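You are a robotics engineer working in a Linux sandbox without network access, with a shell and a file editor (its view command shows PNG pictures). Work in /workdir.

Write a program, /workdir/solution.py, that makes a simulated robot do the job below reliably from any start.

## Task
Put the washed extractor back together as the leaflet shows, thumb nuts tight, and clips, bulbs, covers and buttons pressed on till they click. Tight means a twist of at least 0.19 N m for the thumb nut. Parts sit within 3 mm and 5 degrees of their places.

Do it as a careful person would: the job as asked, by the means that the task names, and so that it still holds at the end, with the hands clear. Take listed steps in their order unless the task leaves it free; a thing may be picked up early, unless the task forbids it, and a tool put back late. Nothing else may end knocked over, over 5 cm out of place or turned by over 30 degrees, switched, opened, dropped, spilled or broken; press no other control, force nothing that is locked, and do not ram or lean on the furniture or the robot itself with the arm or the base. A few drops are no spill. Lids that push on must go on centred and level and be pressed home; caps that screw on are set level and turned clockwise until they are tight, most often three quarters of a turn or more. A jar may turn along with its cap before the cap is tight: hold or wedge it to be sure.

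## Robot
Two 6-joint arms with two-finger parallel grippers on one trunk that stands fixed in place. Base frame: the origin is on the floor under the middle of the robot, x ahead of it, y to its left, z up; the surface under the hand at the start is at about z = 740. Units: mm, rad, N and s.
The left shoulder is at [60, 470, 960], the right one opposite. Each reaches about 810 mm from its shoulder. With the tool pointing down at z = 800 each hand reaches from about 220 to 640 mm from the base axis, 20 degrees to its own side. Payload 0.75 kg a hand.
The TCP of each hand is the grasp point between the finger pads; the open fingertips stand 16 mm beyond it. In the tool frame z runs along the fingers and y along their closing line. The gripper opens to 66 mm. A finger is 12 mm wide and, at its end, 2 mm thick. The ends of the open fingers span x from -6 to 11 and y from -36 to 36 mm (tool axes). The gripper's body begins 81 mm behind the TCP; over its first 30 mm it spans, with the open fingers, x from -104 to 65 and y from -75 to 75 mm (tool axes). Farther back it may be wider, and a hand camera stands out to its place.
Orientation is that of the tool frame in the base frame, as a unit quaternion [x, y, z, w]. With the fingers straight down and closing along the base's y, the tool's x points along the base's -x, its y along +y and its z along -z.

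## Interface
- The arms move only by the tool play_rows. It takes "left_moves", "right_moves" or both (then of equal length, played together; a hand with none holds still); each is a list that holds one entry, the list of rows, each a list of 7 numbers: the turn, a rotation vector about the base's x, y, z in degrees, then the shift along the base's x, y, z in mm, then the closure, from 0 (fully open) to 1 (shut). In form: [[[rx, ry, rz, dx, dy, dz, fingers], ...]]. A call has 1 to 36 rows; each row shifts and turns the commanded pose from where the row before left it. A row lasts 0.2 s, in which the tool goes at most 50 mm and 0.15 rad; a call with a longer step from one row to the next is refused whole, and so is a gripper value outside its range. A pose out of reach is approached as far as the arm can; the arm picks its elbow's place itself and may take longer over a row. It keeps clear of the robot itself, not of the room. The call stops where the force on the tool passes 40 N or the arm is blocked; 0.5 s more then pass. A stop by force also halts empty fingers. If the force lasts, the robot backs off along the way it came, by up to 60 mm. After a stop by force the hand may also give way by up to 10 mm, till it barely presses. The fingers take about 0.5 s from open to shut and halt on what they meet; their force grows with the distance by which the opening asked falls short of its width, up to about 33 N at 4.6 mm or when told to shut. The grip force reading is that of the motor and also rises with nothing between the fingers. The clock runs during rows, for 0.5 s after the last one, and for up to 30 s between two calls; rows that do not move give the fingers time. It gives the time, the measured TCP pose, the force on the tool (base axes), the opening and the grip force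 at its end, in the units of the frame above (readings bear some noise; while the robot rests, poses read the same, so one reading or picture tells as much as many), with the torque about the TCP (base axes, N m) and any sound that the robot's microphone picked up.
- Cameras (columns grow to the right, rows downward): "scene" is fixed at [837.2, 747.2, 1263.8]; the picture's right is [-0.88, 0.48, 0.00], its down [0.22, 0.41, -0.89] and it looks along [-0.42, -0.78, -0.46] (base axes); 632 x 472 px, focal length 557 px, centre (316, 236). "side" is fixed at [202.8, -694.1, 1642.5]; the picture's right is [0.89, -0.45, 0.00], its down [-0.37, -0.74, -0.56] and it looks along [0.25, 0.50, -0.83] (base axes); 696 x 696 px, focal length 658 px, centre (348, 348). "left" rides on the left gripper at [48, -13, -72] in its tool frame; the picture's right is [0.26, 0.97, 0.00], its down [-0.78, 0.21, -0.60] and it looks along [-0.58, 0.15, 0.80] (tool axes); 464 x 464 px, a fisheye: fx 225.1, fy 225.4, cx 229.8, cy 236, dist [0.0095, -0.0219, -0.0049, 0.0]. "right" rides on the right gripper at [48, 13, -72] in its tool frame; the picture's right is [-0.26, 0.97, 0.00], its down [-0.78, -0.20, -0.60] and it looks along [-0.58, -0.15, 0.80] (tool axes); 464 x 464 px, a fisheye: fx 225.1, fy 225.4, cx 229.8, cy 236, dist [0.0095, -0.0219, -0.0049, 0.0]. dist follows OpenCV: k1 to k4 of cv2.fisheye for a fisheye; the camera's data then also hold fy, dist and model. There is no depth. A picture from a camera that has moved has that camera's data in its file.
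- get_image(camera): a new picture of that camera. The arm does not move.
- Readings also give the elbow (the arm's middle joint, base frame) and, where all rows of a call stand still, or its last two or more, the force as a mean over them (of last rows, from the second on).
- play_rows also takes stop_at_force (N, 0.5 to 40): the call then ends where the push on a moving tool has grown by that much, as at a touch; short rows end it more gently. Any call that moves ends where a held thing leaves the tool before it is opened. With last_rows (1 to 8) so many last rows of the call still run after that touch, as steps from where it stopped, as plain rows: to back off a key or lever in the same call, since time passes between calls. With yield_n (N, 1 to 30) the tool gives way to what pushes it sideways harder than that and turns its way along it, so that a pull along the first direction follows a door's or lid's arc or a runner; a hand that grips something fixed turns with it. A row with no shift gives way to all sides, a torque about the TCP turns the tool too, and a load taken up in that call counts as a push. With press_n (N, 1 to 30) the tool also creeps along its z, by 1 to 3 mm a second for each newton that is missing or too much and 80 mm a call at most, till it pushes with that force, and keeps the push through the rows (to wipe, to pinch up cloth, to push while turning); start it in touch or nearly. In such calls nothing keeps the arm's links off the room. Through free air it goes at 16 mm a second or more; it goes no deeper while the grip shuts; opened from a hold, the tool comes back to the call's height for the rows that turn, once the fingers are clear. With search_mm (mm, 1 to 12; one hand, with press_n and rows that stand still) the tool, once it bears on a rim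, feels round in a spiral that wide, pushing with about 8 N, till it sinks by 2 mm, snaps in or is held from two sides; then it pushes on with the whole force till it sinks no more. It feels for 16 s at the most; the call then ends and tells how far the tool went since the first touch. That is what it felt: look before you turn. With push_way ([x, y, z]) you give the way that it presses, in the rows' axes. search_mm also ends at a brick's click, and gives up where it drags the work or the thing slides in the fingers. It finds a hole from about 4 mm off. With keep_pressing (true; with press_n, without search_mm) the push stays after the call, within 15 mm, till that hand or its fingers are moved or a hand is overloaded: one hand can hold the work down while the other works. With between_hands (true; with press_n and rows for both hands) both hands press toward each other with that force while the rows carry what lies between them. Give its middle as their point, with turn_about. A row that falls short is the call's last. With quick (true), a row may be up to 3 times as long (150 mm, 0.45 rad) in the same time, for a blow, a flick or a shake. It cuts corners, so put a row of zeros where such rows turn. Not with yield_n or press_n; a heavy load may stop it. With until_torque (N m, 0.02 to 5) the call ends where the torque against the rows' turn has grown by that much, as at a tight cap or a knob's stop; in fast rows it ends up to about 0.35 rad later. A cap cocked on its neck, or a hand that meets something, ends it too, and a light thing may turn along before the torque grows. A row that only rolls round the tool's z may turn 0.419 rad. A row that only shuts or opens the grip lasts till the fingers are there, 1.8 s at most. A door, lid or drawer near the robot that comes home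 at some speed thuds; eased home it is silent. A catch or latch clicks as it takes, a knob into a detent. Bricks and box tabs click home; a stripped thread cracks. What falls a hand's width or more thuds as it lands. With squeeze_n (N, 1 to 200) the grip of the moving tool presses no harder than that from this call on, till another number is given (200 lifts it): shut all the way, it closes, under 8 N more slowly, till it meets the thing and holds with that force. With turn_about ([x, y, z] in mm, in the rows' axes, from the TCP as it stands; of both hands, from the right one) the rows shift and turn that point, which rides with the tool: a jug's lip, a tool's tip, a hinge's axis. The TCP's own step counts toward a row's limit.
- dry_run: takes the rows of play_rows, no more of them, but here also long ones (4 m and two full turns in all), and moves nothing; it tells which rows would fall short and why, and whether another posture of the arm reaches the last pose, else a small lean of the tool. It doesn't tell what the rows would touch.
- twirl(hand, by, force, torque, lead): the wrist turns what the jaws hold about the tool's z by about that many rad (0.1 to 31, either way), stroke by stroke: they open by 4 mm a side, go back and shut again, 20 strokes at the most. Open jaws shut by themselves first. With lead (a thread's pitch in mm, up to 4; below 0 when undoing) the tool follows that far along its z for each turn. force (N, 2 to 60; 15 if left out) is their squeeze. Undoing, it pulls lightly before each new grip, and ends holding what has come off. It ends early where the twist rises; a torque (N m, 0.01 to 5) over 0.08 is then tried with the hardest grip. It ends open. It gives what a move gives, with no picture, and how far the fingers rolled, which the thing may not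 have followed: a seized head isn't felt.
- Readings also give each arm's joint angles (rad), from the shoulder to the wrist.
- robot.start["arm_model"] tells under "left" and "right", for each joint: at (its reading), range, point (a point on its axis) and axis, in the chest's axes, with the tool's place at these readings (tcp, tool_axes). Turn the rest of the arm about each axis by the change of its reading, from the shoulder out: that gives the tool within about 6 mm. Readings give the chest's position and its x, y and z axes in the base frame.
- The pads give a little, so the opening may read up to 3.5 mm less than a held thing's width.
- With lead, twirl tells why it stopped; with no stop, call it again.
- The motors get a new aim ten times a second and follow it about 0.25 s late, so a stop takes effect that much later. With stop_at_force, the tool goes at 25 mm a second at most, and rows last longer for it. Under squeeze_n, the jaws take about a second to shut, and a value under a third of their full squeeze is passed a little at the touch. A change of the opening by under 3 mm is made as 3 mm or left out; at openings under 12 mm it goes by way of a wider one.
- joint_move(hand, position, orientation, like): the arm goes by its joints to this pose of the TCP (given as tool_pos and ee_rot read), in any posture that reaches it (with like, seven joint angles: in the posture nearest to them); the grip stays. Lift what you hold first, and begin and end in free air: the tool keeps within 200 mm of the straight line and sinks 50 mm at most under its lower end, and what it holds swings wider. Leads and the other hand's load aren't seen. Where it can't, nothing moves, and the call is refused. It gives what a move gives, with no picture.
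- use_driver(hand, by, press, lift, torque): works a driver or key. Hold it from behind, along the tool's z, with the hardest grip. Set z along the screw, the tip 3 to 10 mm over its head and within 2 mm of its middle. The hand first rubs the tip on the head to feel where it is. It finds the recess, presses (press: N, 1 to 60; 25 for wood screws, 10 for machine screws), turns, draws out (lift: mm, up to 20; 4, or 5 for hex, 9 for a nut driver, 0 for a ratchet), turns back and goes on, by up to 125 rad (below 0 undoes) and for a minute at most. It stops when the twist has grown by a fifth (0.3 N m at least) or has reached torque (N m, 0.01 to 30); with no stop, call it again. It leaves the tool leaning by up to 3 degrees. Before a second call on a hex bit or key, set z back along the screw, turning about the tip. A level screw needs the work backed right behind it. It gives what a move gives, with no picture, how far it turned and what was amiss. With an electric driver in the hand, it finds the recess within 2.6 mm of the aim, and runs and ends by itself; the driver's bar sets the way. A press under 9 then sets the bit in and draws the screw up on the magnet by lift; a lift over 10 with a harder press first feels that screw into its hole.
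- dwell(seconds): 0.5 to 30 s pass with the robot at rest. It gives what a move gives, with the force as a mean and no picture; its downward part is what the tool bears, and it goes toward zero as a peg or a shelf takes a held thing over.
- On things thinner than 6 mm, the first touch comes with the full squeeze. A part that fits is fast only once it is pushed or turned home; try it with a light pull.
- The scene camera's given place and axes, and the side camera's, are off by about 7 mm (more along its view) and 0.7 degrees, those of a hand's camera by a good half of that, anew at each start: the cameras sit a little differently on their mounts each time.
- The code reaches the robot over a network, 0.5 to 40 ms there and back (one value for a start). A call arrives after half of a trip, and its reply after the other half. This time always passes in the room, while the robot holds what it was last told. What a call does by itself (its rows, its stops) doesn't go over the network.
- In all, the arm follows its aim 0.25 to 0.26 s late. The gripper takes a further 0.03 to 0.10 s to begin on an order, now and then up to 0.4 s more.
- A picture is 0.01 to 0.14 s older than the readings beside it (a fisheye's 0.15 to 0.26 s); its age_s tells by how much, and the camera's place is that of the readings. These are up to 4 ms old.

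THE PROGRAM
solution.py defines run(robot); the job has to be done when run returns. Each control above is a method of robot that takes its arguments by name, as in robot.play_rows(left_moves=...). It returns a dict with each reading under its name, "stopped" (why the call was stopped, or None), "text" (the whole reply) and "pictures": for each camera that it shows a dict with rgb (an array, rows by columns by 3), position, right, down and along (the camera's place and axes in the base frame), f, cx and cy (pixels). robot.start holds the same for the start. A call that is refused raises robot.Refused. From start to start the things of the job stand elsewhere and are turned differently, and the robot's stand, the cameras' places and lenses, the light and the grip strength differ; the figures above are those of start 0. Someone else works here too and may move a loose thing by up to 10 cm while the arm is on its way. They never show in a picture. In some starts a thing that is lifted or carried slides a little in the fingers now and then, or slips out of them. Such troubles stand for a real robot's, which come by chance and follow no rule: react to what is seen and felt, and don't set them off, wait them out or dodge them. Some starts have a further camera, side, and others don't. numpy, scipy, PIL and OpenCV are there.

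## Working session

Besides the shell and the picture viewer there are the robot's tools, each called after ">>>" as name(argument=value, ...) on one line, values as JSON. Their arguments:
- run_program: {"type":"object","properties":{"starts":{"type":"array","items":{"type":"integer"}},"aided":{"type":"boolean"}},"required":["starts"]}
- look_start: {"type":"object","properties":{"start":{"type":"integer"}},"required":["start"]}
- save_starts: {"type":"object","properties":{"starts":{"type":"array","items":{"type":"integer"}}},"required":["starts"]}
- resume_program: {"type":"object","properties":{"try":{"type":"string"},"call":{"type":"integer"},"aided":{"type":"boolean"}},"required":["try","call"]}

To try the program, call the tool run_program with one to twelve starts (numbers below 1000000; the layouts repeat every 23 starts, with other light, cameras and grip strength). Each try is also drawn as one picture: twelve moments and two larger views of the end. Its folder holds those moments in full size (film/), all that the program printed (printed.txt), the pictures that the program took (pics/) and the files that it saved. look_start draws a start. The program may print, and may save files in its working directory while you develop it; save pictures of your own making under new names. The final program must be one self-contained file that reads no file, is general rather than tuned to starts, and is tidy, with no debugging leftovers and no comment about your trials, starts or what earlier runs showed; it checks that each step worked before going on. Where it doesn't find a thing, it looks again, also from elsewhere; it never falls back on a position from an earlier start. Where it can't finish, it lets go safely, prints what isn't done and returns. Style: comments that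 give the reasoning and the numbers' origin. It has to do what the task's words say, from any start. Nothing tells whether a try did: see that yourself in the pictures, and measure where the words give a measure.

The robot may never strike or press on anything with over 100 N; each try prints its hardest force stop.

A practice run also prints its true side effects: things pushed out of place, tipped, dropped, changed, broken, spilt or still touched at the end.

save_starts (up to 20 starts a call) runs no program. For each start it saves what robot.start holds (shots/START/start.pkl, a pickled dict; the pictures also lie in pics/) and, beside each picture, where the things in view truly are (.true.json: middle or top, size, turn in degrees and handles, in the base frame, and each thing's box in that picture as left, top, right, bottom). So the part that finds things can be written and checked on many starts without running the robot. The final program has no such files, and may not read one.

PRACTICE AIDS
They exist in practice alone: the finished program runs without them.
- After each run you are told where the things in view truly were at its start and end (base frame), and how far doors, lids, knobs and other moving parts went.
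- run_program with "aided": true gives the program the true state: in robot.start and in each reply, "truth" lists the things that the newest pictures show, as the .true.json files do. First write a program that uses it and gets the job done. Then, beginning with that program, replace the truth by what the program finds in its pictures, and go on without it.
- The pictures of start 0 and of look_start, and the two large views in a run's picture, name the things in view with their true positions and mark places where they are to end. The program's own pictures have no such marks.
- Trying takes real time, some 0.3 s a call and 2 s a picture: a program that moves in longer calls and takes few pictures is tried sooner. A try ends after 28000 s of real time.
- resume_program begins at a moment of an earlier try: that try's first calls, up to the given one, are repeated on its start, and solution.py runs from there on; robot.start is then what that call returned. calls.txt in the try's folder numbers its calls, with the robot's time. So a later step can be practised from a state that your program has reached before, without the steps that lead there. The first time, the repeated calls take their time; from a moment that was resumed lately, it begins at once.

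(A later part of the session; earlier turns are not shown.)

```bash
cd /workdir && cat src/40_arm.py
```

```text
# ----------------------------------------------------------------------------------------------
# One arm: readings, pictures and motion
# ----------------------------------------------------------------------------------------------

FULL_OPENING = 66.0
# A finger in the tool frame, y counted outward from its pad: two convex pieces, and three edges
# of its outline with the background on their left. Measured in the hand cameras' pictures.
BLADE = np.array([(-0.8, 0, 16), (9, 0, 16), (9, 2, 16), (-0.8, 2, 16), (-21, 6, -40), (18, 23, -30), (18, 5, -30),
                  (-29, 10, -64), (14, 28, -52)])
KNUCKLE = np.array([(x, y, z) for y in (6, 28) for x, z in ((20, -37), (25, -43), (27, -49), (15, -78), (-27, -75))])
FINGER_EDGES = np.vstack([line((-15.1, 4.0, -23.2), (-0.8, 0, 16), 2.5), line((-0.8, 0, 16), (9, 0, 16), 1),
                          line((9, 2, 16), (14.5, 14.3, -11.6), 2.5)])


def both_fingers(points, opening):
    one = points + [0, opening / 2, 0]
    return one, one * [1, -1, 1]


class Arm:
    def __init__(self, robot, name):
        self.robot, self.name, self.side = robot, name, 1 if name == "left" else -1
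        start = robot.start
        self.kin = Kinematics(start["arm_model"][name], np.array(start["chest position"]).round())
        self.offsets = np.zeros(6)  # true joint angles less the read ones
        self.slack = np.zeros(6)  # where in its dead band each joint's command stands
        self.closure, self.sounds = 0.0, ""
        self.cast = np.ones(3, np.float32)
        heading = self.side * 5 * DEG  # parked high over its own side, out of the other arm's way
        self.parking = pose(tool_axes(heading, 0), self.kin.shoulder + 330 * toward(heading) + 30 * UP)
        self.read(start)
        self.given_mount = inverse(self.kin.forward(self.q)) @ Picture(start["pictures"][name]).given
        self.mount = self.given_mount.copy()  # the camera's true pose in the tool frame

    def read(self, reply):
        name = self.name
        self.q = self.kin.solve(pose(Rotation.from_quat(reply[name + "_ee_rot"]).as_matrix(), reply[name + "_tool_pos"]))
        self.width = reply[name + "_width"]
        self.force = np.array(reply[name + "_wrist_force"])
        self.reply = reply
        self.sounds += "".join(text for text in reply["text"].splitlines() if text.startswith("heard"))

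    @property
    def pose(self):
        return self.kin.forward(self.q + self.offsets)

    # ---- pictures

    def look(self):
        return self.develop(Picture(self.robot.get_image(camera=self.name)["pictures"][self.name]))

    def develop(self, picture, margin=2):
        """Give a picture its true pose and strike out the fingers, with a margin in pixels."""
        if not hasattr(picture, "q"):
            picture.q, picture.width = self.kin.solve(picture.given @ inverse(self.given_mount)), self.width
        picture.tool = self.kin.forward(picture.q + self.offsets)
        picture.pose, picture.cast = picture.tool @ self.mount, self.cast
        covered = np.zeros_like(picture.disc)
        covered[415:] = 1  # the gripper's rail
        for piece in (*both_fingers(BLADE, picture.width), *both_fingers(KNUCKLE, picture.width)):
            P = apply(inverse(self.mount), piece)
            P = P[cv2.convexHull((P[:, :2] / np.maximum(P[:, 2:], 1)).astype(np.float32), returnPoints=False)[:, 0]]
            outline = np.linspace(P, np.roll(P, -1, 0), 6, endpoint=False, axis=1).reshape(-1, 3)
            cv2.fillPoly(covered, [np.round(picture.project(outline)).astype(np.int32)], 1)
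        picture.free = picture.disc & (1 - cv2.dilate(covered, np.ones((2 * margin + 1,) * 2, np.uint8)))
        return picture

    def fit_fingers(self, pictures):
        """Where the open fingers stand before the camera. In the mean of many pictures they alone
        stay sharp. The mount is off by some millimetres, but hardly turned."""
        view, mean = copy.copy(pictures[0]), np.mean([p.pale() for p in pictures], 0)
        view.pose = self.given_mount
        one = FINGER_EDGES + [0, view.width / 2, 0, 0, 0, 0]
        edges = [(np.vstack([one, one * [1, -1, 1, -1, 1, -1]]), mean)]
        fits = [Fit(view, pose(p=shift), lambda T: edges, (14, 10, 7, 5, 3, 2, 2), pose(), [5] * 3 + [0.2 * DEG] * 3)
                for shift in np.vstack([np.zeros(3), 5 * np.eye(3), -5 * np.eye(3)])]
        return max(fits, key=lambda fit: fit.support)

    # ---- motion

    def play(self, rows, **options):
        self.read(self.robot.play_rows(**{self.name + "_moves": [rows]}, **options))
        return self.reply

    def still(self, count):
        return [[0, 0, 0, 0, 0, 0, self.closure]] * count

    def dead_band(self):
        """Half the angle by which a joint's command can move before friction lets the joint
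        follow, as slow ramps show it; the shoulder's grows with its load."""
        reach = norm(self.kin.wrist(self.pose)[:2])
        return np.array([0.25, np.interp(reach, (300, 560), (0.55, 0.85)), 0.25, 0.06, 0.06, 0.2]) * DEG

    def drive(self, goals, rest=1, **options):
        """Take the arm through true joint angles. Each joint's command runs ahead of the joint by
        its dead band, so that the joint turns round when the path does; that of a joint which
        is to stay goes to the middle of the band, where small errors don't move it."""
        band, start, q, slack, rows = self.dead_band(), self.q, self.q, self.slack, []
        command = self.kin.forward(q + slack)
        for goal in np.array(goals) - self.offsets:
            slack = np.where(np.abs(goal - q) > 0.05 * DEG, np.sign(goal - q) * np.maximum(band, slack * np.sign(goal - q)), 0.6 * slack)
            q, target = goal, self.kin.forward(goal + slack)
            shift, turn = target[:3, 3] - command[:3, 3], to_rotvec(target[:3, :3] @ command[:3, :3].T)
            n = int(max(norm(shift) / 49, norm(turn) / 0.148)) + 1
            rows += [[*(turn / DEG / n).tolist(), *(shift / n).tolist(), self.closure]] * n
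            command = target
        rows += self.still(rest)
        for first in range(0, len(rows), 36):
            if self.play(rows[first:first + 36], **options)["stopped"]:
                self.slack = np.zeros(6)  # after a stop the command is the measured pose
                return
        stuck = np.abs(self.q - start) < 0.12 * DEG
        self.slack = np.where(stuck, np.clip(slack + q - self.q, -2 * band, 2 * band), np.clip(slack, -band, band))

    def follow(self, path, **options):
        self.drive([self.kin.solve(T) for T in path], **options)

    def line(self, T, step=25.0, **options):
        self.follow(self.kin.straight(self.pose, T, step), **options)

    def swing(self, T, **options):
        self.follow(self.kin.swing(self.pose, T), **options)

    def steer(self, T, point, **options):
        """A short move that brings a point of the tool to where it would be at T. The waist and
        the shoulder stick most, so the wrist takes up small errors by leaning a little."""
        now = self.pose
        rise = (apply(T, point) - apply(now, point))[2]
        base = raised(now, rise) if abs(rise) > 1.5 else now
        error = np.r_[apply(T, point) - apply(base, point), to_rotvec(T[:3, :3] @ base[:3, :3].T)]
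        if norm(error[:3]) > 4 or norm(error[3:]) > 2 * DEG:
            return self.line(T, 12, **options)
        q = self.kin.solve(base)
        weights = 1 / np.array([0.25, 0.25, 0.7, 1.2 * DEG, 1.2 * DEG, 0.5 * DEG])
        ease = np.array([0.15, 0.3 if abs(rise) > 3 else 0.1, 0.5, 2, 2, 1]) * DEG
        A = weights[:, None] * self.kin.jacobian(q, apply(base, point)) * ease
        step = ease * np.linalg.solve(A.T @ A + np.eye(6), A.T @ (weights * error))
        self.drive(np.linspace(self.q + self.offsets, q + step, int(abs(rise) / 10) + 2)[1:], **options)

    def settle(self, T, point, within=1.0, tries=4):
        """Correct by the readings until the point is within so many mm sideways, twice that in height."""
        for _ in range(tries):
            if norm((apply(T, point) - apply(self.pose, point)) * [1, 1, 0.5]) < within and norm(gap(self.pose, T)[3:]) < 1.5 * DEG:
                break
            self.steer(T, point)

    def press(self, force, search=0.0):
        """Push straight down with so many N, feeling round for a hole within so many mm."""
        self.play(self.still(5 if search else 12), press_n=force, push_way=[0, 0, -1], **({"search_mm": search} if search else {}))
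        self.slack = np.zeros(6)

    def grip(self, opening, rest=3, **options):
        self.closure = float(np.clip(1 - opening / FULL_OPENING, 0, 1))
        return self.play(self.still(rest), **options)

    def within_reach(self, T, spare=24):
        """T, drawn toward the shoulder as far as needed."""
        while self.kin.reach_left(T) < spare:
            T = shifted(T, -4 * toward(self.kin.bearing(T[:3, 3])))
        return T

    def park(self):
        if norm(gap(self.pose, self.parking)[:3]) > 40:
            self.swing(self.parking)


def calibrate(arms, views, fingers, body):
    """Joint offsets, camera mounts and the body's pose that explain the views, each an arm, a
    picture and the body's pose in the camera. The spreads are what the readings are off by."""
    noise = np.array([0.6] * 3 + [0.15 * DEG] * 3)
    spread = np.array([1, 1, 1, 2.5, 2.5, 2.5]) * DEG
    units = np.array([1, 1, 1, DEG, DEG, DEG])

    def adopt(x):
        for arm, own in zip(arms, x[4:].reshape(2, 12)):
            arm.offsets = own[:6] * spread
            arm.mount = inverse(fingers[arm].pose @ small(own[6:] * units)) @ arm.given_mount
        return pose(rot_z(yaw_of(body) + x[3] * DEG), [*(body[:2, 3] + x[:2]), TABLE + BODY_HEIGHT + x[2]])

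    def misfit(x):
        back = inverse(adopt(x))
        out = [gap(inverse(M), back @ arm.kin.forward(p.q + arm.offsets) @ arm.mount) / noise for arm, p, M in views]
        for arm, own in zip(arms, x[4:].reshape(2, 12)):
            out += [own[:6], (own[6:] * units) @ np.linalg.cholesky(fingers[arm].information)]
        return np.concatenate(out + [x[:4] / [50, 50, 3, 10]])

    return adopt(least_squares(misfit, np.zeros(28), loss="soft_l1", f_scale=2).x)
```

```bash
cd /workdir && cat src/60_survey.py src/65_scene.py
```

```text
# ----------------------------------------------------------------------------------------------
# The first look round
# ----------------------------------------------------------------------------------------------

def locate_body(arms, robot):
    """A first pose of the body, good to a few centimetres."""
    pictures = [arm.develop(Picture(robot.start["pictures"][arm.name]), 20) for arm in arms]
    fits = [search_body(p, body_guesses(p)) for p in pictures]
    for arm in arms:
        arm.park()
    elsewhere = [(arm, y) for y in (60, 260) for arm in arms]
    while not any(fit.support > 0.6 and fit.count > 150 for fit in fits):
        if not elsewhere:
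            return None
        arm, y = elsewhere.pop(0)
        arm.swing(pose(tool_axes(0, 15 * DEG), (400, arm.side * y, 1000)))
        picture = arm.develop(arm.look(), 20)
        fits = [search_body(picture, body_guesses(picture))]
        arm.park()
    best = max(fits, key=lambda fit: fit.support ** 3 * fit.count).pose
    return pose(rot_z(yaw_of(best)), [*best[:2, 3], TABLE + BODY_HEIGHT])


def survey_poses(arm, body):
    """In along the near part of the arm's side, round the body with the wrist turned every way
    (which tells the joints' offsets apart), and to and fro over the middle and the far part."""
    side, z = arm.side, TABLE + 180
    near = [pose(tool_axes(side * heading * DEG, 0), (390, side * y, z)) for y, heading in ((570, 0), (380, -15), (190, 15), (20, -20))]
    aim, over = body[:3, 3] + [-10, side * 50, 0], []
    for turn, tilt, height in ((85, 12, 120), (40, 35, 110), (0, -8, 150), (-40, 35, 110), (-85, 12, 120)):
        heading = arm.kin.bearing(aim) + side * turn * DEG
        over.append(pose(tool_axes(heading, tilt * DEG), aim + height * (UP - 0.7 * np.tan(tilt * DEG) * toward(heading))))
    spots = [(body[0, 3] + 100, side * body[1, 3] + 70, 26), (520, 230, 12), (510, 410, 10), (510, 590, 10), (650, 540, 28), (640, 330, 28)]
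    far = [pose(tool_axes(arm.kin.bearing((x, side * y)), tilt * DEG), (x, side * y, z)) for x, y, tilt in spots]
    return [arm.within_reach(T) for T in near + over + far]


def body_views(pictures, body, rough):
    """The body's pose in the camera for each picture that shows much of it from near by."""
    views = []
    for arm, picture in pictures:
        if arm.develop(picture).sees(apply(body, TOP_EDGES[:, :3])).sum() < 200 or norm(gap(picture.pose, body)[:3]) > 400:
            continue
        guesses = [body]
        if rough:
            guesses += [T for T in body_guesses(picture) if norm(gap(T, body) * [1, 1, 1, 300, 300, 300]) < 150]
        fit = search_body(picture, guesses)
        if fit.support > 0.75 and fit.count > 150:
            views.append((arm, picture, inverse(picture.pose) @ fit.pose))
    return views


def survey(arms, body):
    """Pictures of the whole table; they also calibrate the arms. Gives them and the body's pose."""
    pictures, fingers = [], {}
    for arm in arms:
        own = []
        for T in survey_poses(arm, body):
            arm.swing(T)
            own.append(arm.look())
        arm.park()
        fingers[arm] = arm.fit_fingers(own)
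        arm.mount = inverse(fingers[arm].pose) @ arm.given_mount
        pictures += [(arm, picture) for picture in own]
    for rough in (True, False):
        views = body_views(pictures, body, rough)
        body = calibrate(arms, views, fingers, body)
    for arm in arms:
        arm.cast = colour_cast([picture for owner, picture, _ in views if owner is arm], body)
    return [arm.develop(picture) for arm, picture in pictures], body


# ----------------------------------------------------------------------------------------------
# What stands where
# ----------------------------------------------------------------------------------------------

LEAFLET = [Box(40, 200, 0, 308, x=40)]  # leaning back by 26 degrees, with its prop behind it
TRAY_RIM = 15.0
HOLES = [Cylinder(54.4, -36, 99, *FAN), Box(31.8, 18.9, -18, 99, *POCKET)] + [Box(36, 57, -33, 99, *well) for well in WELLS]
FITTINGS = ([Cylinder(3, 0, 14, *p) for p in STUDS] + [Cylinder(3, 0, 11, *p) for p in (*PEGS, *DISCS.values())]
            + [Cylinder(r, 0, h, *p) for p in SOCKETS for r, h in ((10.5, 9), (17.5, 4))])


def find_leaflet(pictures, body):
    """Its foot is a light line against its own shadow, some way behind the body."""
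    x, y, yaw = (a.reshape(-1, 1, 1) for a in np.meshgrid(np.arange(150, 330, 4), np.arange(-80, 81, 40), np.arange(-24, 25, 2) * DEG))
    back = np.concatenate([np.cos(yaw), np.sin(yaw), 0 * yaw], 2)
    foot = np.concatenate([body[0, 3] + x, body[1, 3] + y, TABLE + 0 * x], 2)
    P = (foot + np.linspace(-195, 195, 14)[:, None] * np.cross(UP, back)).reshape(-1, 3)
    step, total, count = 4 * np.repeat(back[:, 0], 14, 0), np.zeros(len(P)), np.zeros(len(P))
    for picture in pictures:
        if norm(picture.pose[:2, 3] - body[:2, 3]) < 250:
            pale, shown = np.log(picture.pale() + 15), picture.sees(P, [(BODY, body)])
            behind, before = (picture.sample(pale, picture.pixels(P + s * step)) for s in (1, -1))
            total, count = total + shown * np.clip(behind - before, -0.2, 0.2), count + shown
    best = (total / (count + 1)).reshape(-1, 14).sum(1).argmax()
    return pose(rot_z(yaw[best, 0, 0]) @ rot_y(26 * DEG), foot[best, 0])


class Ground:
    """The table seen from above, each spot from the picture that shows it best: the trays, and
    where it is flat."""
    STEP = 4.0

    def __init__(self, pictures, things):
        self.grid = level_grid((180, -760), (860, 760), TABLE + TRAY_FLOOR, self.STEP)
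        P = self.grid.reshape(-1, 3)
        blur, colour = np.full(len(P), np.inf), np.zeros((len(P), 3), np.float32)
        for picture in pictures:
            d = picture.pose[:3, 3] - P
            own = (d * d).sum(1) / d[:, 2]
            better = np.flatnonzero(own < blur)
            better = better[picture.sees(P[better], things)]
            blur[better], colour[better] = own[better], picture.sample(picture.raw, picture.pixels(P[better])) / picture.cast
        red, green, blue = cv2.split(cv2.blur(colour.reshape(self.grid.shape), (2, 2)) + 1)
        teal = (green > 1.11 * red) & (np.abs(blue / green - 1.03) < 0.1) & (green > 60)
        grey = (np.abs(red / green - 1) < 0.06) & (np.abs(blue / green - 1) < 0.09) & (green > 60) & (green < 185)
        self.trays = []
        for outline in cv2.findContours(cv2.morphologyEx(teal.astype(np.uint8), cv2.MORPH_OPEN, np.ones((2, 2))), cv2.RETR_EXTERNAL, cv2.CHAIN_APPROX_SIMPLE)[0]:
            middle, size, turn = cv2.minAreaRect(outline)
            half = np.array(size) * self.STEP / 2
            if 90 < half.min() < 150 and 140 < half.max() < 200:
                self.trays.append((half, pose(rot_z(turn * DEG), [*(P[0, :2] + np.array(middle) * self.STEP), TABLE])))
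        self.floor = np.where(grey.ravel(), TABLE, np.nan)
        for half, T in self.trays:
            off = Box(*half, 0, 0).beside(apply(inverse(T), P))
            self.floor[off < 6] = np.nan
            self.floor[off < -12] = TABLE + TRAY_FLOOR
        self.floor = self.floor.reshape(teal.shape)

    def solids(self):
        """The trays' rims and floors."""
        return [([Box(4, half[1], 0, TRAY_RIM, x=s * (half[0] - 4)) for s in (-1, 1)]
                 + [Box(half[0], 4, 0, TRAY_RIM, y=s * (half[1] - 4)) for s in (-1, 1)], T) for half, T in self.trays]

    def floor_at(self, P):
        column, row = np.round((P[:, :2] - self.grid[0, 0, :2]) / self.STEP).astype(int).T
        return self.floor[row.clip(0, self.floor.shape[0] - 1), column.clip(0, self.floor.shape[1] - 1)]


def look_at_all(picture, kinds, things):
    """Sightings in the middle of a picture, their merits lowered where they are far or seen aslant."""
    eye, ray = picture.pose[:3, 3], picture.pose[:3, :3] @ picture.ray((232, 140))
    sightings = detect(picture, kinds, eye + ray * (TABLE - eye[2]) / min(ray[2], -0.6), 260, things)
    for sighting in sightings:
        d = eye - sighting.middle
        sighting.merit *= min(1, 300 / norm(d)) * min(1, 1.2 * d[2] / norm(d))
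    return sightings


def overlap(a, b):
    """Whether two sightings claim the same room."""
    big, little = sorted((a, b), key=lambda s: -s.kind.radius)
    inner = apply(inverse(big.pose), little.middle[None])
    return distance(big.kind.solids[:1], inner * [1, 1, 0] + big.kind.solids[0].high * UP)[0] < 0.6 * little.kind.radius


def pool(sightings, wanted, known=()):
    """The likeliest parts, so many of each kind. A sighting gains by others that agree with it."""
    def worth(sighting):
        same = sorted((s.merit for s in sightings if s.kind is sighting.kind and norm(s.middle - sighting.middle) < 7), reverse=True)
        return sighting.merit + 0.15 * sum(same[:3]) + 0.15 * (sighting.kind.radius > 40)

    found = []
    for sighting in sorted((s for s in sightings if s.merit > 0.4), key=worth, reverse=True):
        if sum(s.kind is sighting.kind for s in found) < wanted.get(sighting.kind, 0) and not any(overlap(sighting, s) for s in (*found, *known)):
            found.append(sighting)
    return found
```

```bash
cd /workdir && cat src/70_plan.py src/72_planner.py src/75_steps.py
```

```text
# ----------------------------------------------------------------------------------------------
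# Grips, and the room that they need
# ----------------------------------------------------------------------------------------------

PAD = np.array([4.0, 0.0, 12.0])  # the point of the tool that is brought onto a part's axis
TILTS = (0, 8, 15, 21, 27, 32, 36, 40, 44, 48, 52, -10, -20, -28, -35)
STEEP = (40, 45, 50, 55, 60, 65)  # a lying part is stood up by leaning the hand the other way
ALL_ROUND = range(0, 360, 15)
# How a standing part is gripped: the lowest fingertip's height over its foot, and the width
# between the pads for each heading of the hand in the part's frame.
TAB = {90: 8, 270: 8, 0: 36, 180: 36}
GRIPS = {kind: (tip, width if isinstance(width, dict) else dict.fromkeys(ALL_ROUND, width)) for kind, tip, width in (
    (IMPELLER, 7, 22), (GUARD, 8, 22), (CHARCOAL, 12, TAB), (GREASE, 10, {90: 8, 270: 8, 0: 44, 180: 44}), (CUP, 22, {0: 33, 180: 33}),
    (NUT, 4, 24.6), (CLIP, 8, 15.6), (BULB, 14, 16), (COVER, 15, 43), *((b, 7, 20) for b in BUTTONS.values()))}
HOLLOWS = {IMPELLER: [Cylinder(41, 3, 99)]}
ROBOT_BASE = [Box(180, 700, 0, 880)]  # the hand is kept out of this by the arm's own control


def edge_points(corners, pairs, step):
    return np.vstack([np.linspace(corners[a], corners[b], int(norm(corners[a] - corners[b]) / step) + 2) for a, b in pairs])


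def box_points(low, high, step):
    axes = [np.linspace(a, b, int((b - a) / step) + 2) for a, b in zip(low, high)]
    return np.stack(np.meshgrid(*axes), -1).reshape(-1, 3)


FINGER_POINTS = np.vstack([edge_points(BLADE, ((0, 1), (2, 3), (0, 4), (1, 6), (2, 5), (3, 7), (5, 8)), 6), KNUCKLE])
# The gripper's body fills its given bounds only as a cross: the rail, a housing, the camera.
HAND_POINTS = np.vstack([box_points((-24, -75, -111), (24, 75, -77), 14), box_points((-104, -24, -130), (-45, 24, -91), 14),
                         *(np.linspace((x, -25, z), (x, 25, z), 7) for x, z in ((45, -75), (56, -68), (66, -77), (58, -90)))])


@functools.cache
def hand_cloud(opening):
    """Points on the gripper, and the room that each should have: more the farther it is from the tips."""
    points = np.vstack([*both_fingers(FINGER_POINTS, opening), HAND_POINTS])
    return points, 1.5 + 0.04 * np.linalg.norm(points - [4, 0, 16], axis=1).clip(0, 100) * (points[:, 2] < 8)


def is_lying(T):
    return abs(T[2, 2]) < 0.5


def tilt_of(T):
    """In degrees; above 0 the camera is on the hand's lower side."""
    return np.degrees(np.arctan2(-T[2, 0], -T[2, 2]))


@functools.cache
def grasp(kind, heading, tilt):
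    """The tool's pose in the frame of a standing part."""
    R = tool_axes(heading * DEG, tilt * DEG)
    drop = -((BLADE[:2] - PAD) @ R[2]).min()
    return pose(R, (GRIPS[kind][0] + drop if kind is not BULB else 19.5) * UP - R @ PAD)


class Grip:
    """A tool pose on a part. Two grips have the same key if the part sits alike in the fingers.
    Askew, the pads turn the part as they close; lift is how far over its place it is let go."""

    def __init__(self, key, tool, width, cost=0.0, askew=0.0, lift=0.0):
        self.key, self.tool, self.width, self.cost, self.askew, self.lift = key, tool, width, cost, askew, lift
        self.opening = None


def grips(kind, T, picking, lifts):
    """Every way to have a part at T in the hand."""
    if not is_lying(T):
        for (heading, width), lift in itertools.product(GRIPS[kind][1].items(), lifts):
            ends = kind in (CHARCOAL, GREASE) and heading % 180 == 0  # a tab's ends give a poor hold on its turn
            for tilt in TILTS if kind is not BULB else {*TILTS, *STEEP, *(-a for a in STEEP)}:
                yield Grip((tilt, heading % 180) if kind.period else tilt, raised(T @ grasp(kind, heading, tilt), lift), width,
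                           12 * ends + lift, lift=lift)
        return
    middle, axis = apply(T, (0, 0, 19.5 if kind is BULB else kind.height / 2)), np.arctan2(T[1, 2], T[0, 2])
    for askew in (0, 15, -15, 30, -30, 45, -45) if picking else (0,):
        for sense in (1, -1):
            for key in (*STEEP, 63, 70, 80, 90, 100, 108, 114, 117, 120, 124, 128, 135):  # the tilt once the part stands
                R = tool_axes(axis + askew * DEG + (sense < 0) * np.pi, sense * (key - 90) * DEG)
                yield Grip(sense * key, pose(R, middle - R @ PAD), 2 * kind.radius, abs(askew), askew * DEG)
            for tilt in (*TILTS, 24) if abs(askew) < 20 else ():  # by its two ends, only to bring it nearer
                R = tool_axes(axis + askew * DEG + sense * np.pi / 2, tilt * DEG)
                yield Grip((tilt, "ends"), pose(R, apply(T, (0, 0, kind.height / 2)) - R @ PAD), kind.height, 15 + abs(askew), askew * DEG)


def room(obstacles, P, wanted, cap=8.0, enough=0.0):
    """How much more room than wanted the tightest of the points has, up to a cap."""
    least = min(cap, 3 * (P[:, 2] - TABLE - wanted).min() + 2)
    for solids, hollows, back, origin, radius, top in obstacles:
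        near = (P[:, 2] - wanted - cap < origin[2] + top) & (np.abs(P[:, :2] - origin[:2]).max(1) - wanted - cap < radius)
        if near.any():
            inside = apply(back, P[near])
            d = distance(solids, inside)
            least = min(least, ((np.maximum(d, -distance(hollows, inside)) if hollows else d) - wanted[near]).min())
            if least < enough:
                break
    return least


def strain(arm, T):
    """What a tool pose costs by the arm's posture, also 25 mm higher; None if it can't be taken."""
    if norm(arm.kin.wrist(T)) > arm.kin.upper + arm.kin.fore:
        return None
    spare = min(arm.kin.spare(T), arm.kin.spare(raised(T, 25)))
    if spare < 0:
        return None
    q, tilt = arm.kin.solve(T) / DEG, tilt_of(T)
    grazing = max(0, tilt - 27)  # the camera then sees the work nearly edge on
    return (abs(tilt) + grazing + 0.6 * max(0, 40 - spare) + 6 * max(0, 10 - spare) + 0.04 * abs(q[5]) + 0.05 * abs(q[3])
            + 0.5 * max(0, 28 - q[4]))


def tightness(obstacles, grip):
    """What a grip costs by what stands round it and over it, and the opening to come and go with."""
    width = grip.width / np.cos(grip.askew) + 14 * abs(np.tan(grip.askew))
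    for play, share, cost in ((14, 1.0, 0), (8, 0.4, 60)):  # with a poorer margin where it has to be
        opening = min(FULL_OPENING, round(width + play))
        points, wanted = hand_cloud(opening)
        least = room(obstacles, apply(grip.tool, points), share * wanted)
        if least >= 0:
            least = min(least, room(obstacles, apply(raised(grip.tool, 30), points), share * wanted))
        if least >= 0:
            return cost + 3 * (8 - least), opening
    return np.inf, None


class Options:
    """An arm's grips on a part at one pose, by key. The costly check for room is made on demand."""

    def __init__(self, arm, kind, T, obstacles, picking=False, lifts=(0,), weight=1.0):
        self.obstacles, self.by_key, self.checked = obstacles, {}, {}
        for grip in grips(kind, T, picking, lifts):
            cost = strain(arm, grip.tool)
            if cost is not None:
                grip.cost = weight * (grip.cost + cost)
                self.by_key.setdefault(grip.key, []).append(grip)
        for some in self.by_key.values():
            some.sort(key=lambda grip: grip.cost)
        self.bound = {key: some[0].cost for key, some in self.by_key.items()}

    def best(self, key):
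        if key not in self.checked:
            best = None
            for grip in self.by_key[key]:
                if best and grip.cost >= best.cost:
                    break
                more, grip.opening = tightness(self.obstacles, grip)
                grip.cost += more
                best = cheapest([best, grip]) if grip.opening else best
            self.checked[key] = best
        return self.checked[key]

    def easiest(self):
        best = None
        for key in sorted(self.bound, key=self.bound.get):
            if not best or self.bound[key] < best.cost:
                best = cheapest([best, self.best(key)])
        return best


def cheapest(things):
    return min(filter(None, things), key=lambda thing: thing.cost, default=None)


def cost_of(thing):
    return thing.cost if thing else np.inf


# ----------------------------------------------------------------------------------------------
# Planning: which arm takes a part, with which grip, and where it is set down on the way
# ----------------------------------------------------------------------------------------------

class Scene:
    """All that is known to stand on the table. Fitted parts have their poses in the body's frame."""

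    def __init__(self, body, leaflet, ground):
        self.body, self.leaflet, self.ground = body, leaflet, ground
        self.loose, self.fitted = [], []

    def parts(self, skip=None):
        return ([(p.kind, p.pose) for p in self.loose if p is not skip]
                + [(p.kind, self.body @ p.pose) for p in self.fitted if p is not skip])

    def missing(self):
        counts = {kind: count - sum(k is kind for k, _ in self.parts()) for kind, count in COUNTS.items()}
        return {kind: count for kind, count in counts.items() if count > 0}

    def things(self, skip=None):
        """What can hide something from a camera."""
        return [(BODY, self.body), (LEAFLET, self.leaflet)] + [(kind.solids, T) for kind, T in self.parts(skip)]

    def floor(self, P):
        """The height of the flat surface under each point; NaN where none is known."""
        own = apply(inverse(self.body), P * [1, 1, 0]) * [1, 1, 0]
        off = BODY[0].beside(own)
        return np.where(off > 2, self.ground.floor_at(P), np.where((off < -2) & (distance(HOLES, own) > 1), self.body[2, 3], np.nan))

    def flat_spots(self):
        P = level_grid((250, -600), (740, 600), 0, 10).reshape(-1, 3)
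        P[:, 2] = np.where(BODY[0].beside(apply(inverse(self.body), P)) < 0, self.body[2, 3], self.ground.floor_at(P))
        return P[np.isfinite(P[:, 2])]

    def bears(self, spot, kind):
        """Whether the part would stand firm there; a large one may bridge an opening of the body."""
        if kind.radius < 40:
            return bool(np.all(self.floor(circle(*spot, 0.6 * kind.radius + 8 + 10 * (kind is BULB))[:, :3]) == spot[2]))
        ring = circle(0, 0, 0, 47, 10)[:, :3]
        ring = ring[self.floor(spot + ring) == spot[2]]
        return len(ring) > 0 and (ring @ circle(0, 0, 0, 1)[:, :3].T).max(0).min() > 20

    def obstacles(self, skip=None, more=()):
        """Solids, the hollows in them, the inverse of their pose, their radius and their top."""
        out = [(BODY, HOLES, self.body, 215, 0), (FITTINGS, [], self.body, 215, 14), (LEAFLET, [], self.leaflet, 400, 300),
               (ROBOT_BASE, [], pose(), 700, 880)]
        out += [(solids, [], T, 215, TRAY_RIM) for solids, T in self.ground.solids()]
        out += [(kind.solids, HOLLOWS.get(kind, []), T, kind.radius + kind.height * is_lying(T), kind.height + 10 * is_lying(T))
                for kind, T in (*self.parts(skip), *more)]
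        return [(solids, hollows, inverse(T), T[:3, 3], radius, top) for solids, hollows, T, radius, top in out]


class Move:
    """One arm picks a part up and brings it to a goal: its seat, or a resting place on the way."""

    def __init__(self, arm, pick, place, goal):
        self.arm, self.pick, self.place, self.goal, self.cost = arm, pick, place, goal, pick.cost + place.cost
        self.seat = None


def match(arm, picks, places, goal):
    """The cheapest move with the same hold at both ends, or None."""
    best, bounds = None, {key: picks.bound[key] + places.bound[key] for key in picks.bound if key in places.bound}
    for key in sorted(bounds, key=bounds.get):
        if bounds[key] < cost_of(best) and picks.best(key) and places.best(key):
            best = cheapest([best, Move(arm, picks.best(key), places.best(key), goal)])
    return best


class Planner:
    """The moves that bring one part to one seat. Fitting it is finer work than picking it up, so
    the hand's posture counts double there."""
    DETOUR = 60  # what it costs to set a part down on the way

    def __init__(self, scene, arms, part, seat):
        self.scene, self.arms, self.part, self.kind, self.goal = scene, arms, part, part.kind, scene.body @ seat.pose
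        self.picks = {arm: Options(arm, self.kind, part.pose, scene.obstacles(), picking=True) for arm in arms}
        self.places = {arm: self.options_at(arm, self.goal, lifts=seat.lifts, weight=2) for arm in arms}
        self.direct = cheapest(match(arm, self.picks[arm], self.places[arm], self.goal) for arm in arms)
        if self.direct:
            self.direct.seat = seat
        ends = sum(cost_of(cheapest(options[arm].easiest() for arm in arms)) for options in (self.picks, self.places))
        self.estimate = min(cost_of(self.direct), ends + self.DETOUR + 40)

    def options_at(self, arm, T, **how):
        return Options(arm, self.kind, T, self.scene.obstacles(self.part, [(self.kind, T)]), **how)

    def move(self):
        """The first move, or None."""
        return self.direct if cost_of(self.direct) <= self.estimate else cheapest([self.direct, self.relayed()])

    def resting_places(self):
        """Poses in which the part can wait, the likeliest to serve first."""
        kind, scene, out = self.kind, self.scene, []
        givers, takers = ([arm for arm in self.arms if options[arm].easiest()] for options in (self.picks, self.places))
        if not takers or not givers:
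            return
        spots, obstacles = scene.flat_spots(), scene.obstacles(self.part)
        far = sum(np.min([np.maximum(np.hypot(*(spots - arm.kin.shoulder)[:, :2].T), 540) for arm in arms], 0) ** 3 for arms in (givers, takers))
        far = far + 2e4 * np.hypot(*(spots - self.goal[:3, 3])[:, :2].T) + 1e6 * np.maximum(320 - spots[:, 0], 0)  # the table ends near the robot
        outline = np.vstack([kind.rims[::2, :3], [0, 0, 0], 0.5 * kind.rims[::4, :3]])
        for spot in spots[np.argsort(far)[:2500]]:
            if any(norm(spot - taken) < 22 for taken in out) or not scene.bears(spot, kind):
                continue
            for yaw in np.arange(0, 360 if kind is BULB else 180 if kind.period else 1, 30 if kind is BULB else 15) * DEG + yaw_of(scene.body):
                T = lying(kind, spot, yaw, spot[2]) if kind is BULB else pose(rot_z(yaw), spot)
                P = apply(T, outline)
                P[:, 2] = np.maximum(P[:, 2], spot[2] + 6)
                if room(obstacles, P, np.full(len(P), 5.0), 0) >= 0:
                    out.append(spot)
                    yield T

    def relayed(self):
        """The first of two moves by way of a resting place, or None."""
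        best, served = None, 0
        for T in itertools.islice(self.resting_places(), 250):
            there = {arm: self.options_at(arm, T) for arm in self.arms}
            second = cheapest(match(arm, there[arm], self.places[arm], self.goal) for arm in self.arms)
            first = second and cheapest(match(arm, self.picks[arm], there[arm], T) for arm in self.arms)
            if first:
                first.cost += second.cost + self.DETOUR
                best, served = cheapest([best, first]), served + 1
                if served > 12:
                    break
        return best


def choose(scene, arms, seats):
    """The part and the move to go on with, sharing out like parts at the least cost; or None."""
    parts = [part for part in scene.loose if part.kind is seats[0].kind]
    plans = {(part, seat): Planner(scene, arms, part, seat) for part in parts for seat in seats}
    shares = [list(zip(some, order)) for some in itertools.permutations(parts, min(len(parts), len(seats)))
              for order in itertools.permutations(seats)]
    for share in sorted(shares, key=lambda share: sum(min(plans[pair].estimate, 999) for pair in share)):
        for pair in sorted(share, key=lambda pair: plans[pair].estimate):
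            if plans[pair].move:
                return pair[0], plans[pair].move
    return None


# ----------------------------------------------------------------------------------------------
# The leaflet's steps
# ----------------------------------------------------------------------------------------------

class Seat:
    """Where a part belongs in the body's frame. Its foot meets what guides it at the height
    `mouth`, and its own weight takes it down to `rest`; a guided part may be let go higher."""

    def __init__(self, kind, place, z, mouth, rest=None, lifts=(0,)):
        self.kind, self.pose, self.mouth, self.lifts = kind, pose(p=(*place, z)), mouth, lifts
        self.rest = z if rest is None else rest


STEPS = [[Seat(IMPELLER, FAN, -36, 0, lifts=(0, 8, 16))], [Seat(NUT, FAN, -18.5, -6, -12.5)], [Seat(GUARD, FAN, 0, 14)],
         [Seat(NUT, p, 3, 14, 9) for p in STUDS], [Seat(CHARCOAL, p, -32.5, 0, lifts=(0, 10, 20)) for p in WELLS],
         [Seat(GREASE, p, -7, 0) for p in WELLS], [Seat(CLIP, p, 0, 11, 1) for p in PEGS], [Seat(BULB, p, 0, 9, 1) for p in SOCKETS],
         [Seat(COVER, p, 0, 6, 1) for p in SOCKETS], [Seat(CUP, POCKET, -18, 0)],
         *([Seat(BUTTONS[colour], p, 0, 11, 1)] for colour, p in DISCS.items())]
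CLICKING = (CLIP, BULB, COVER, *BUTTONS.values())
```

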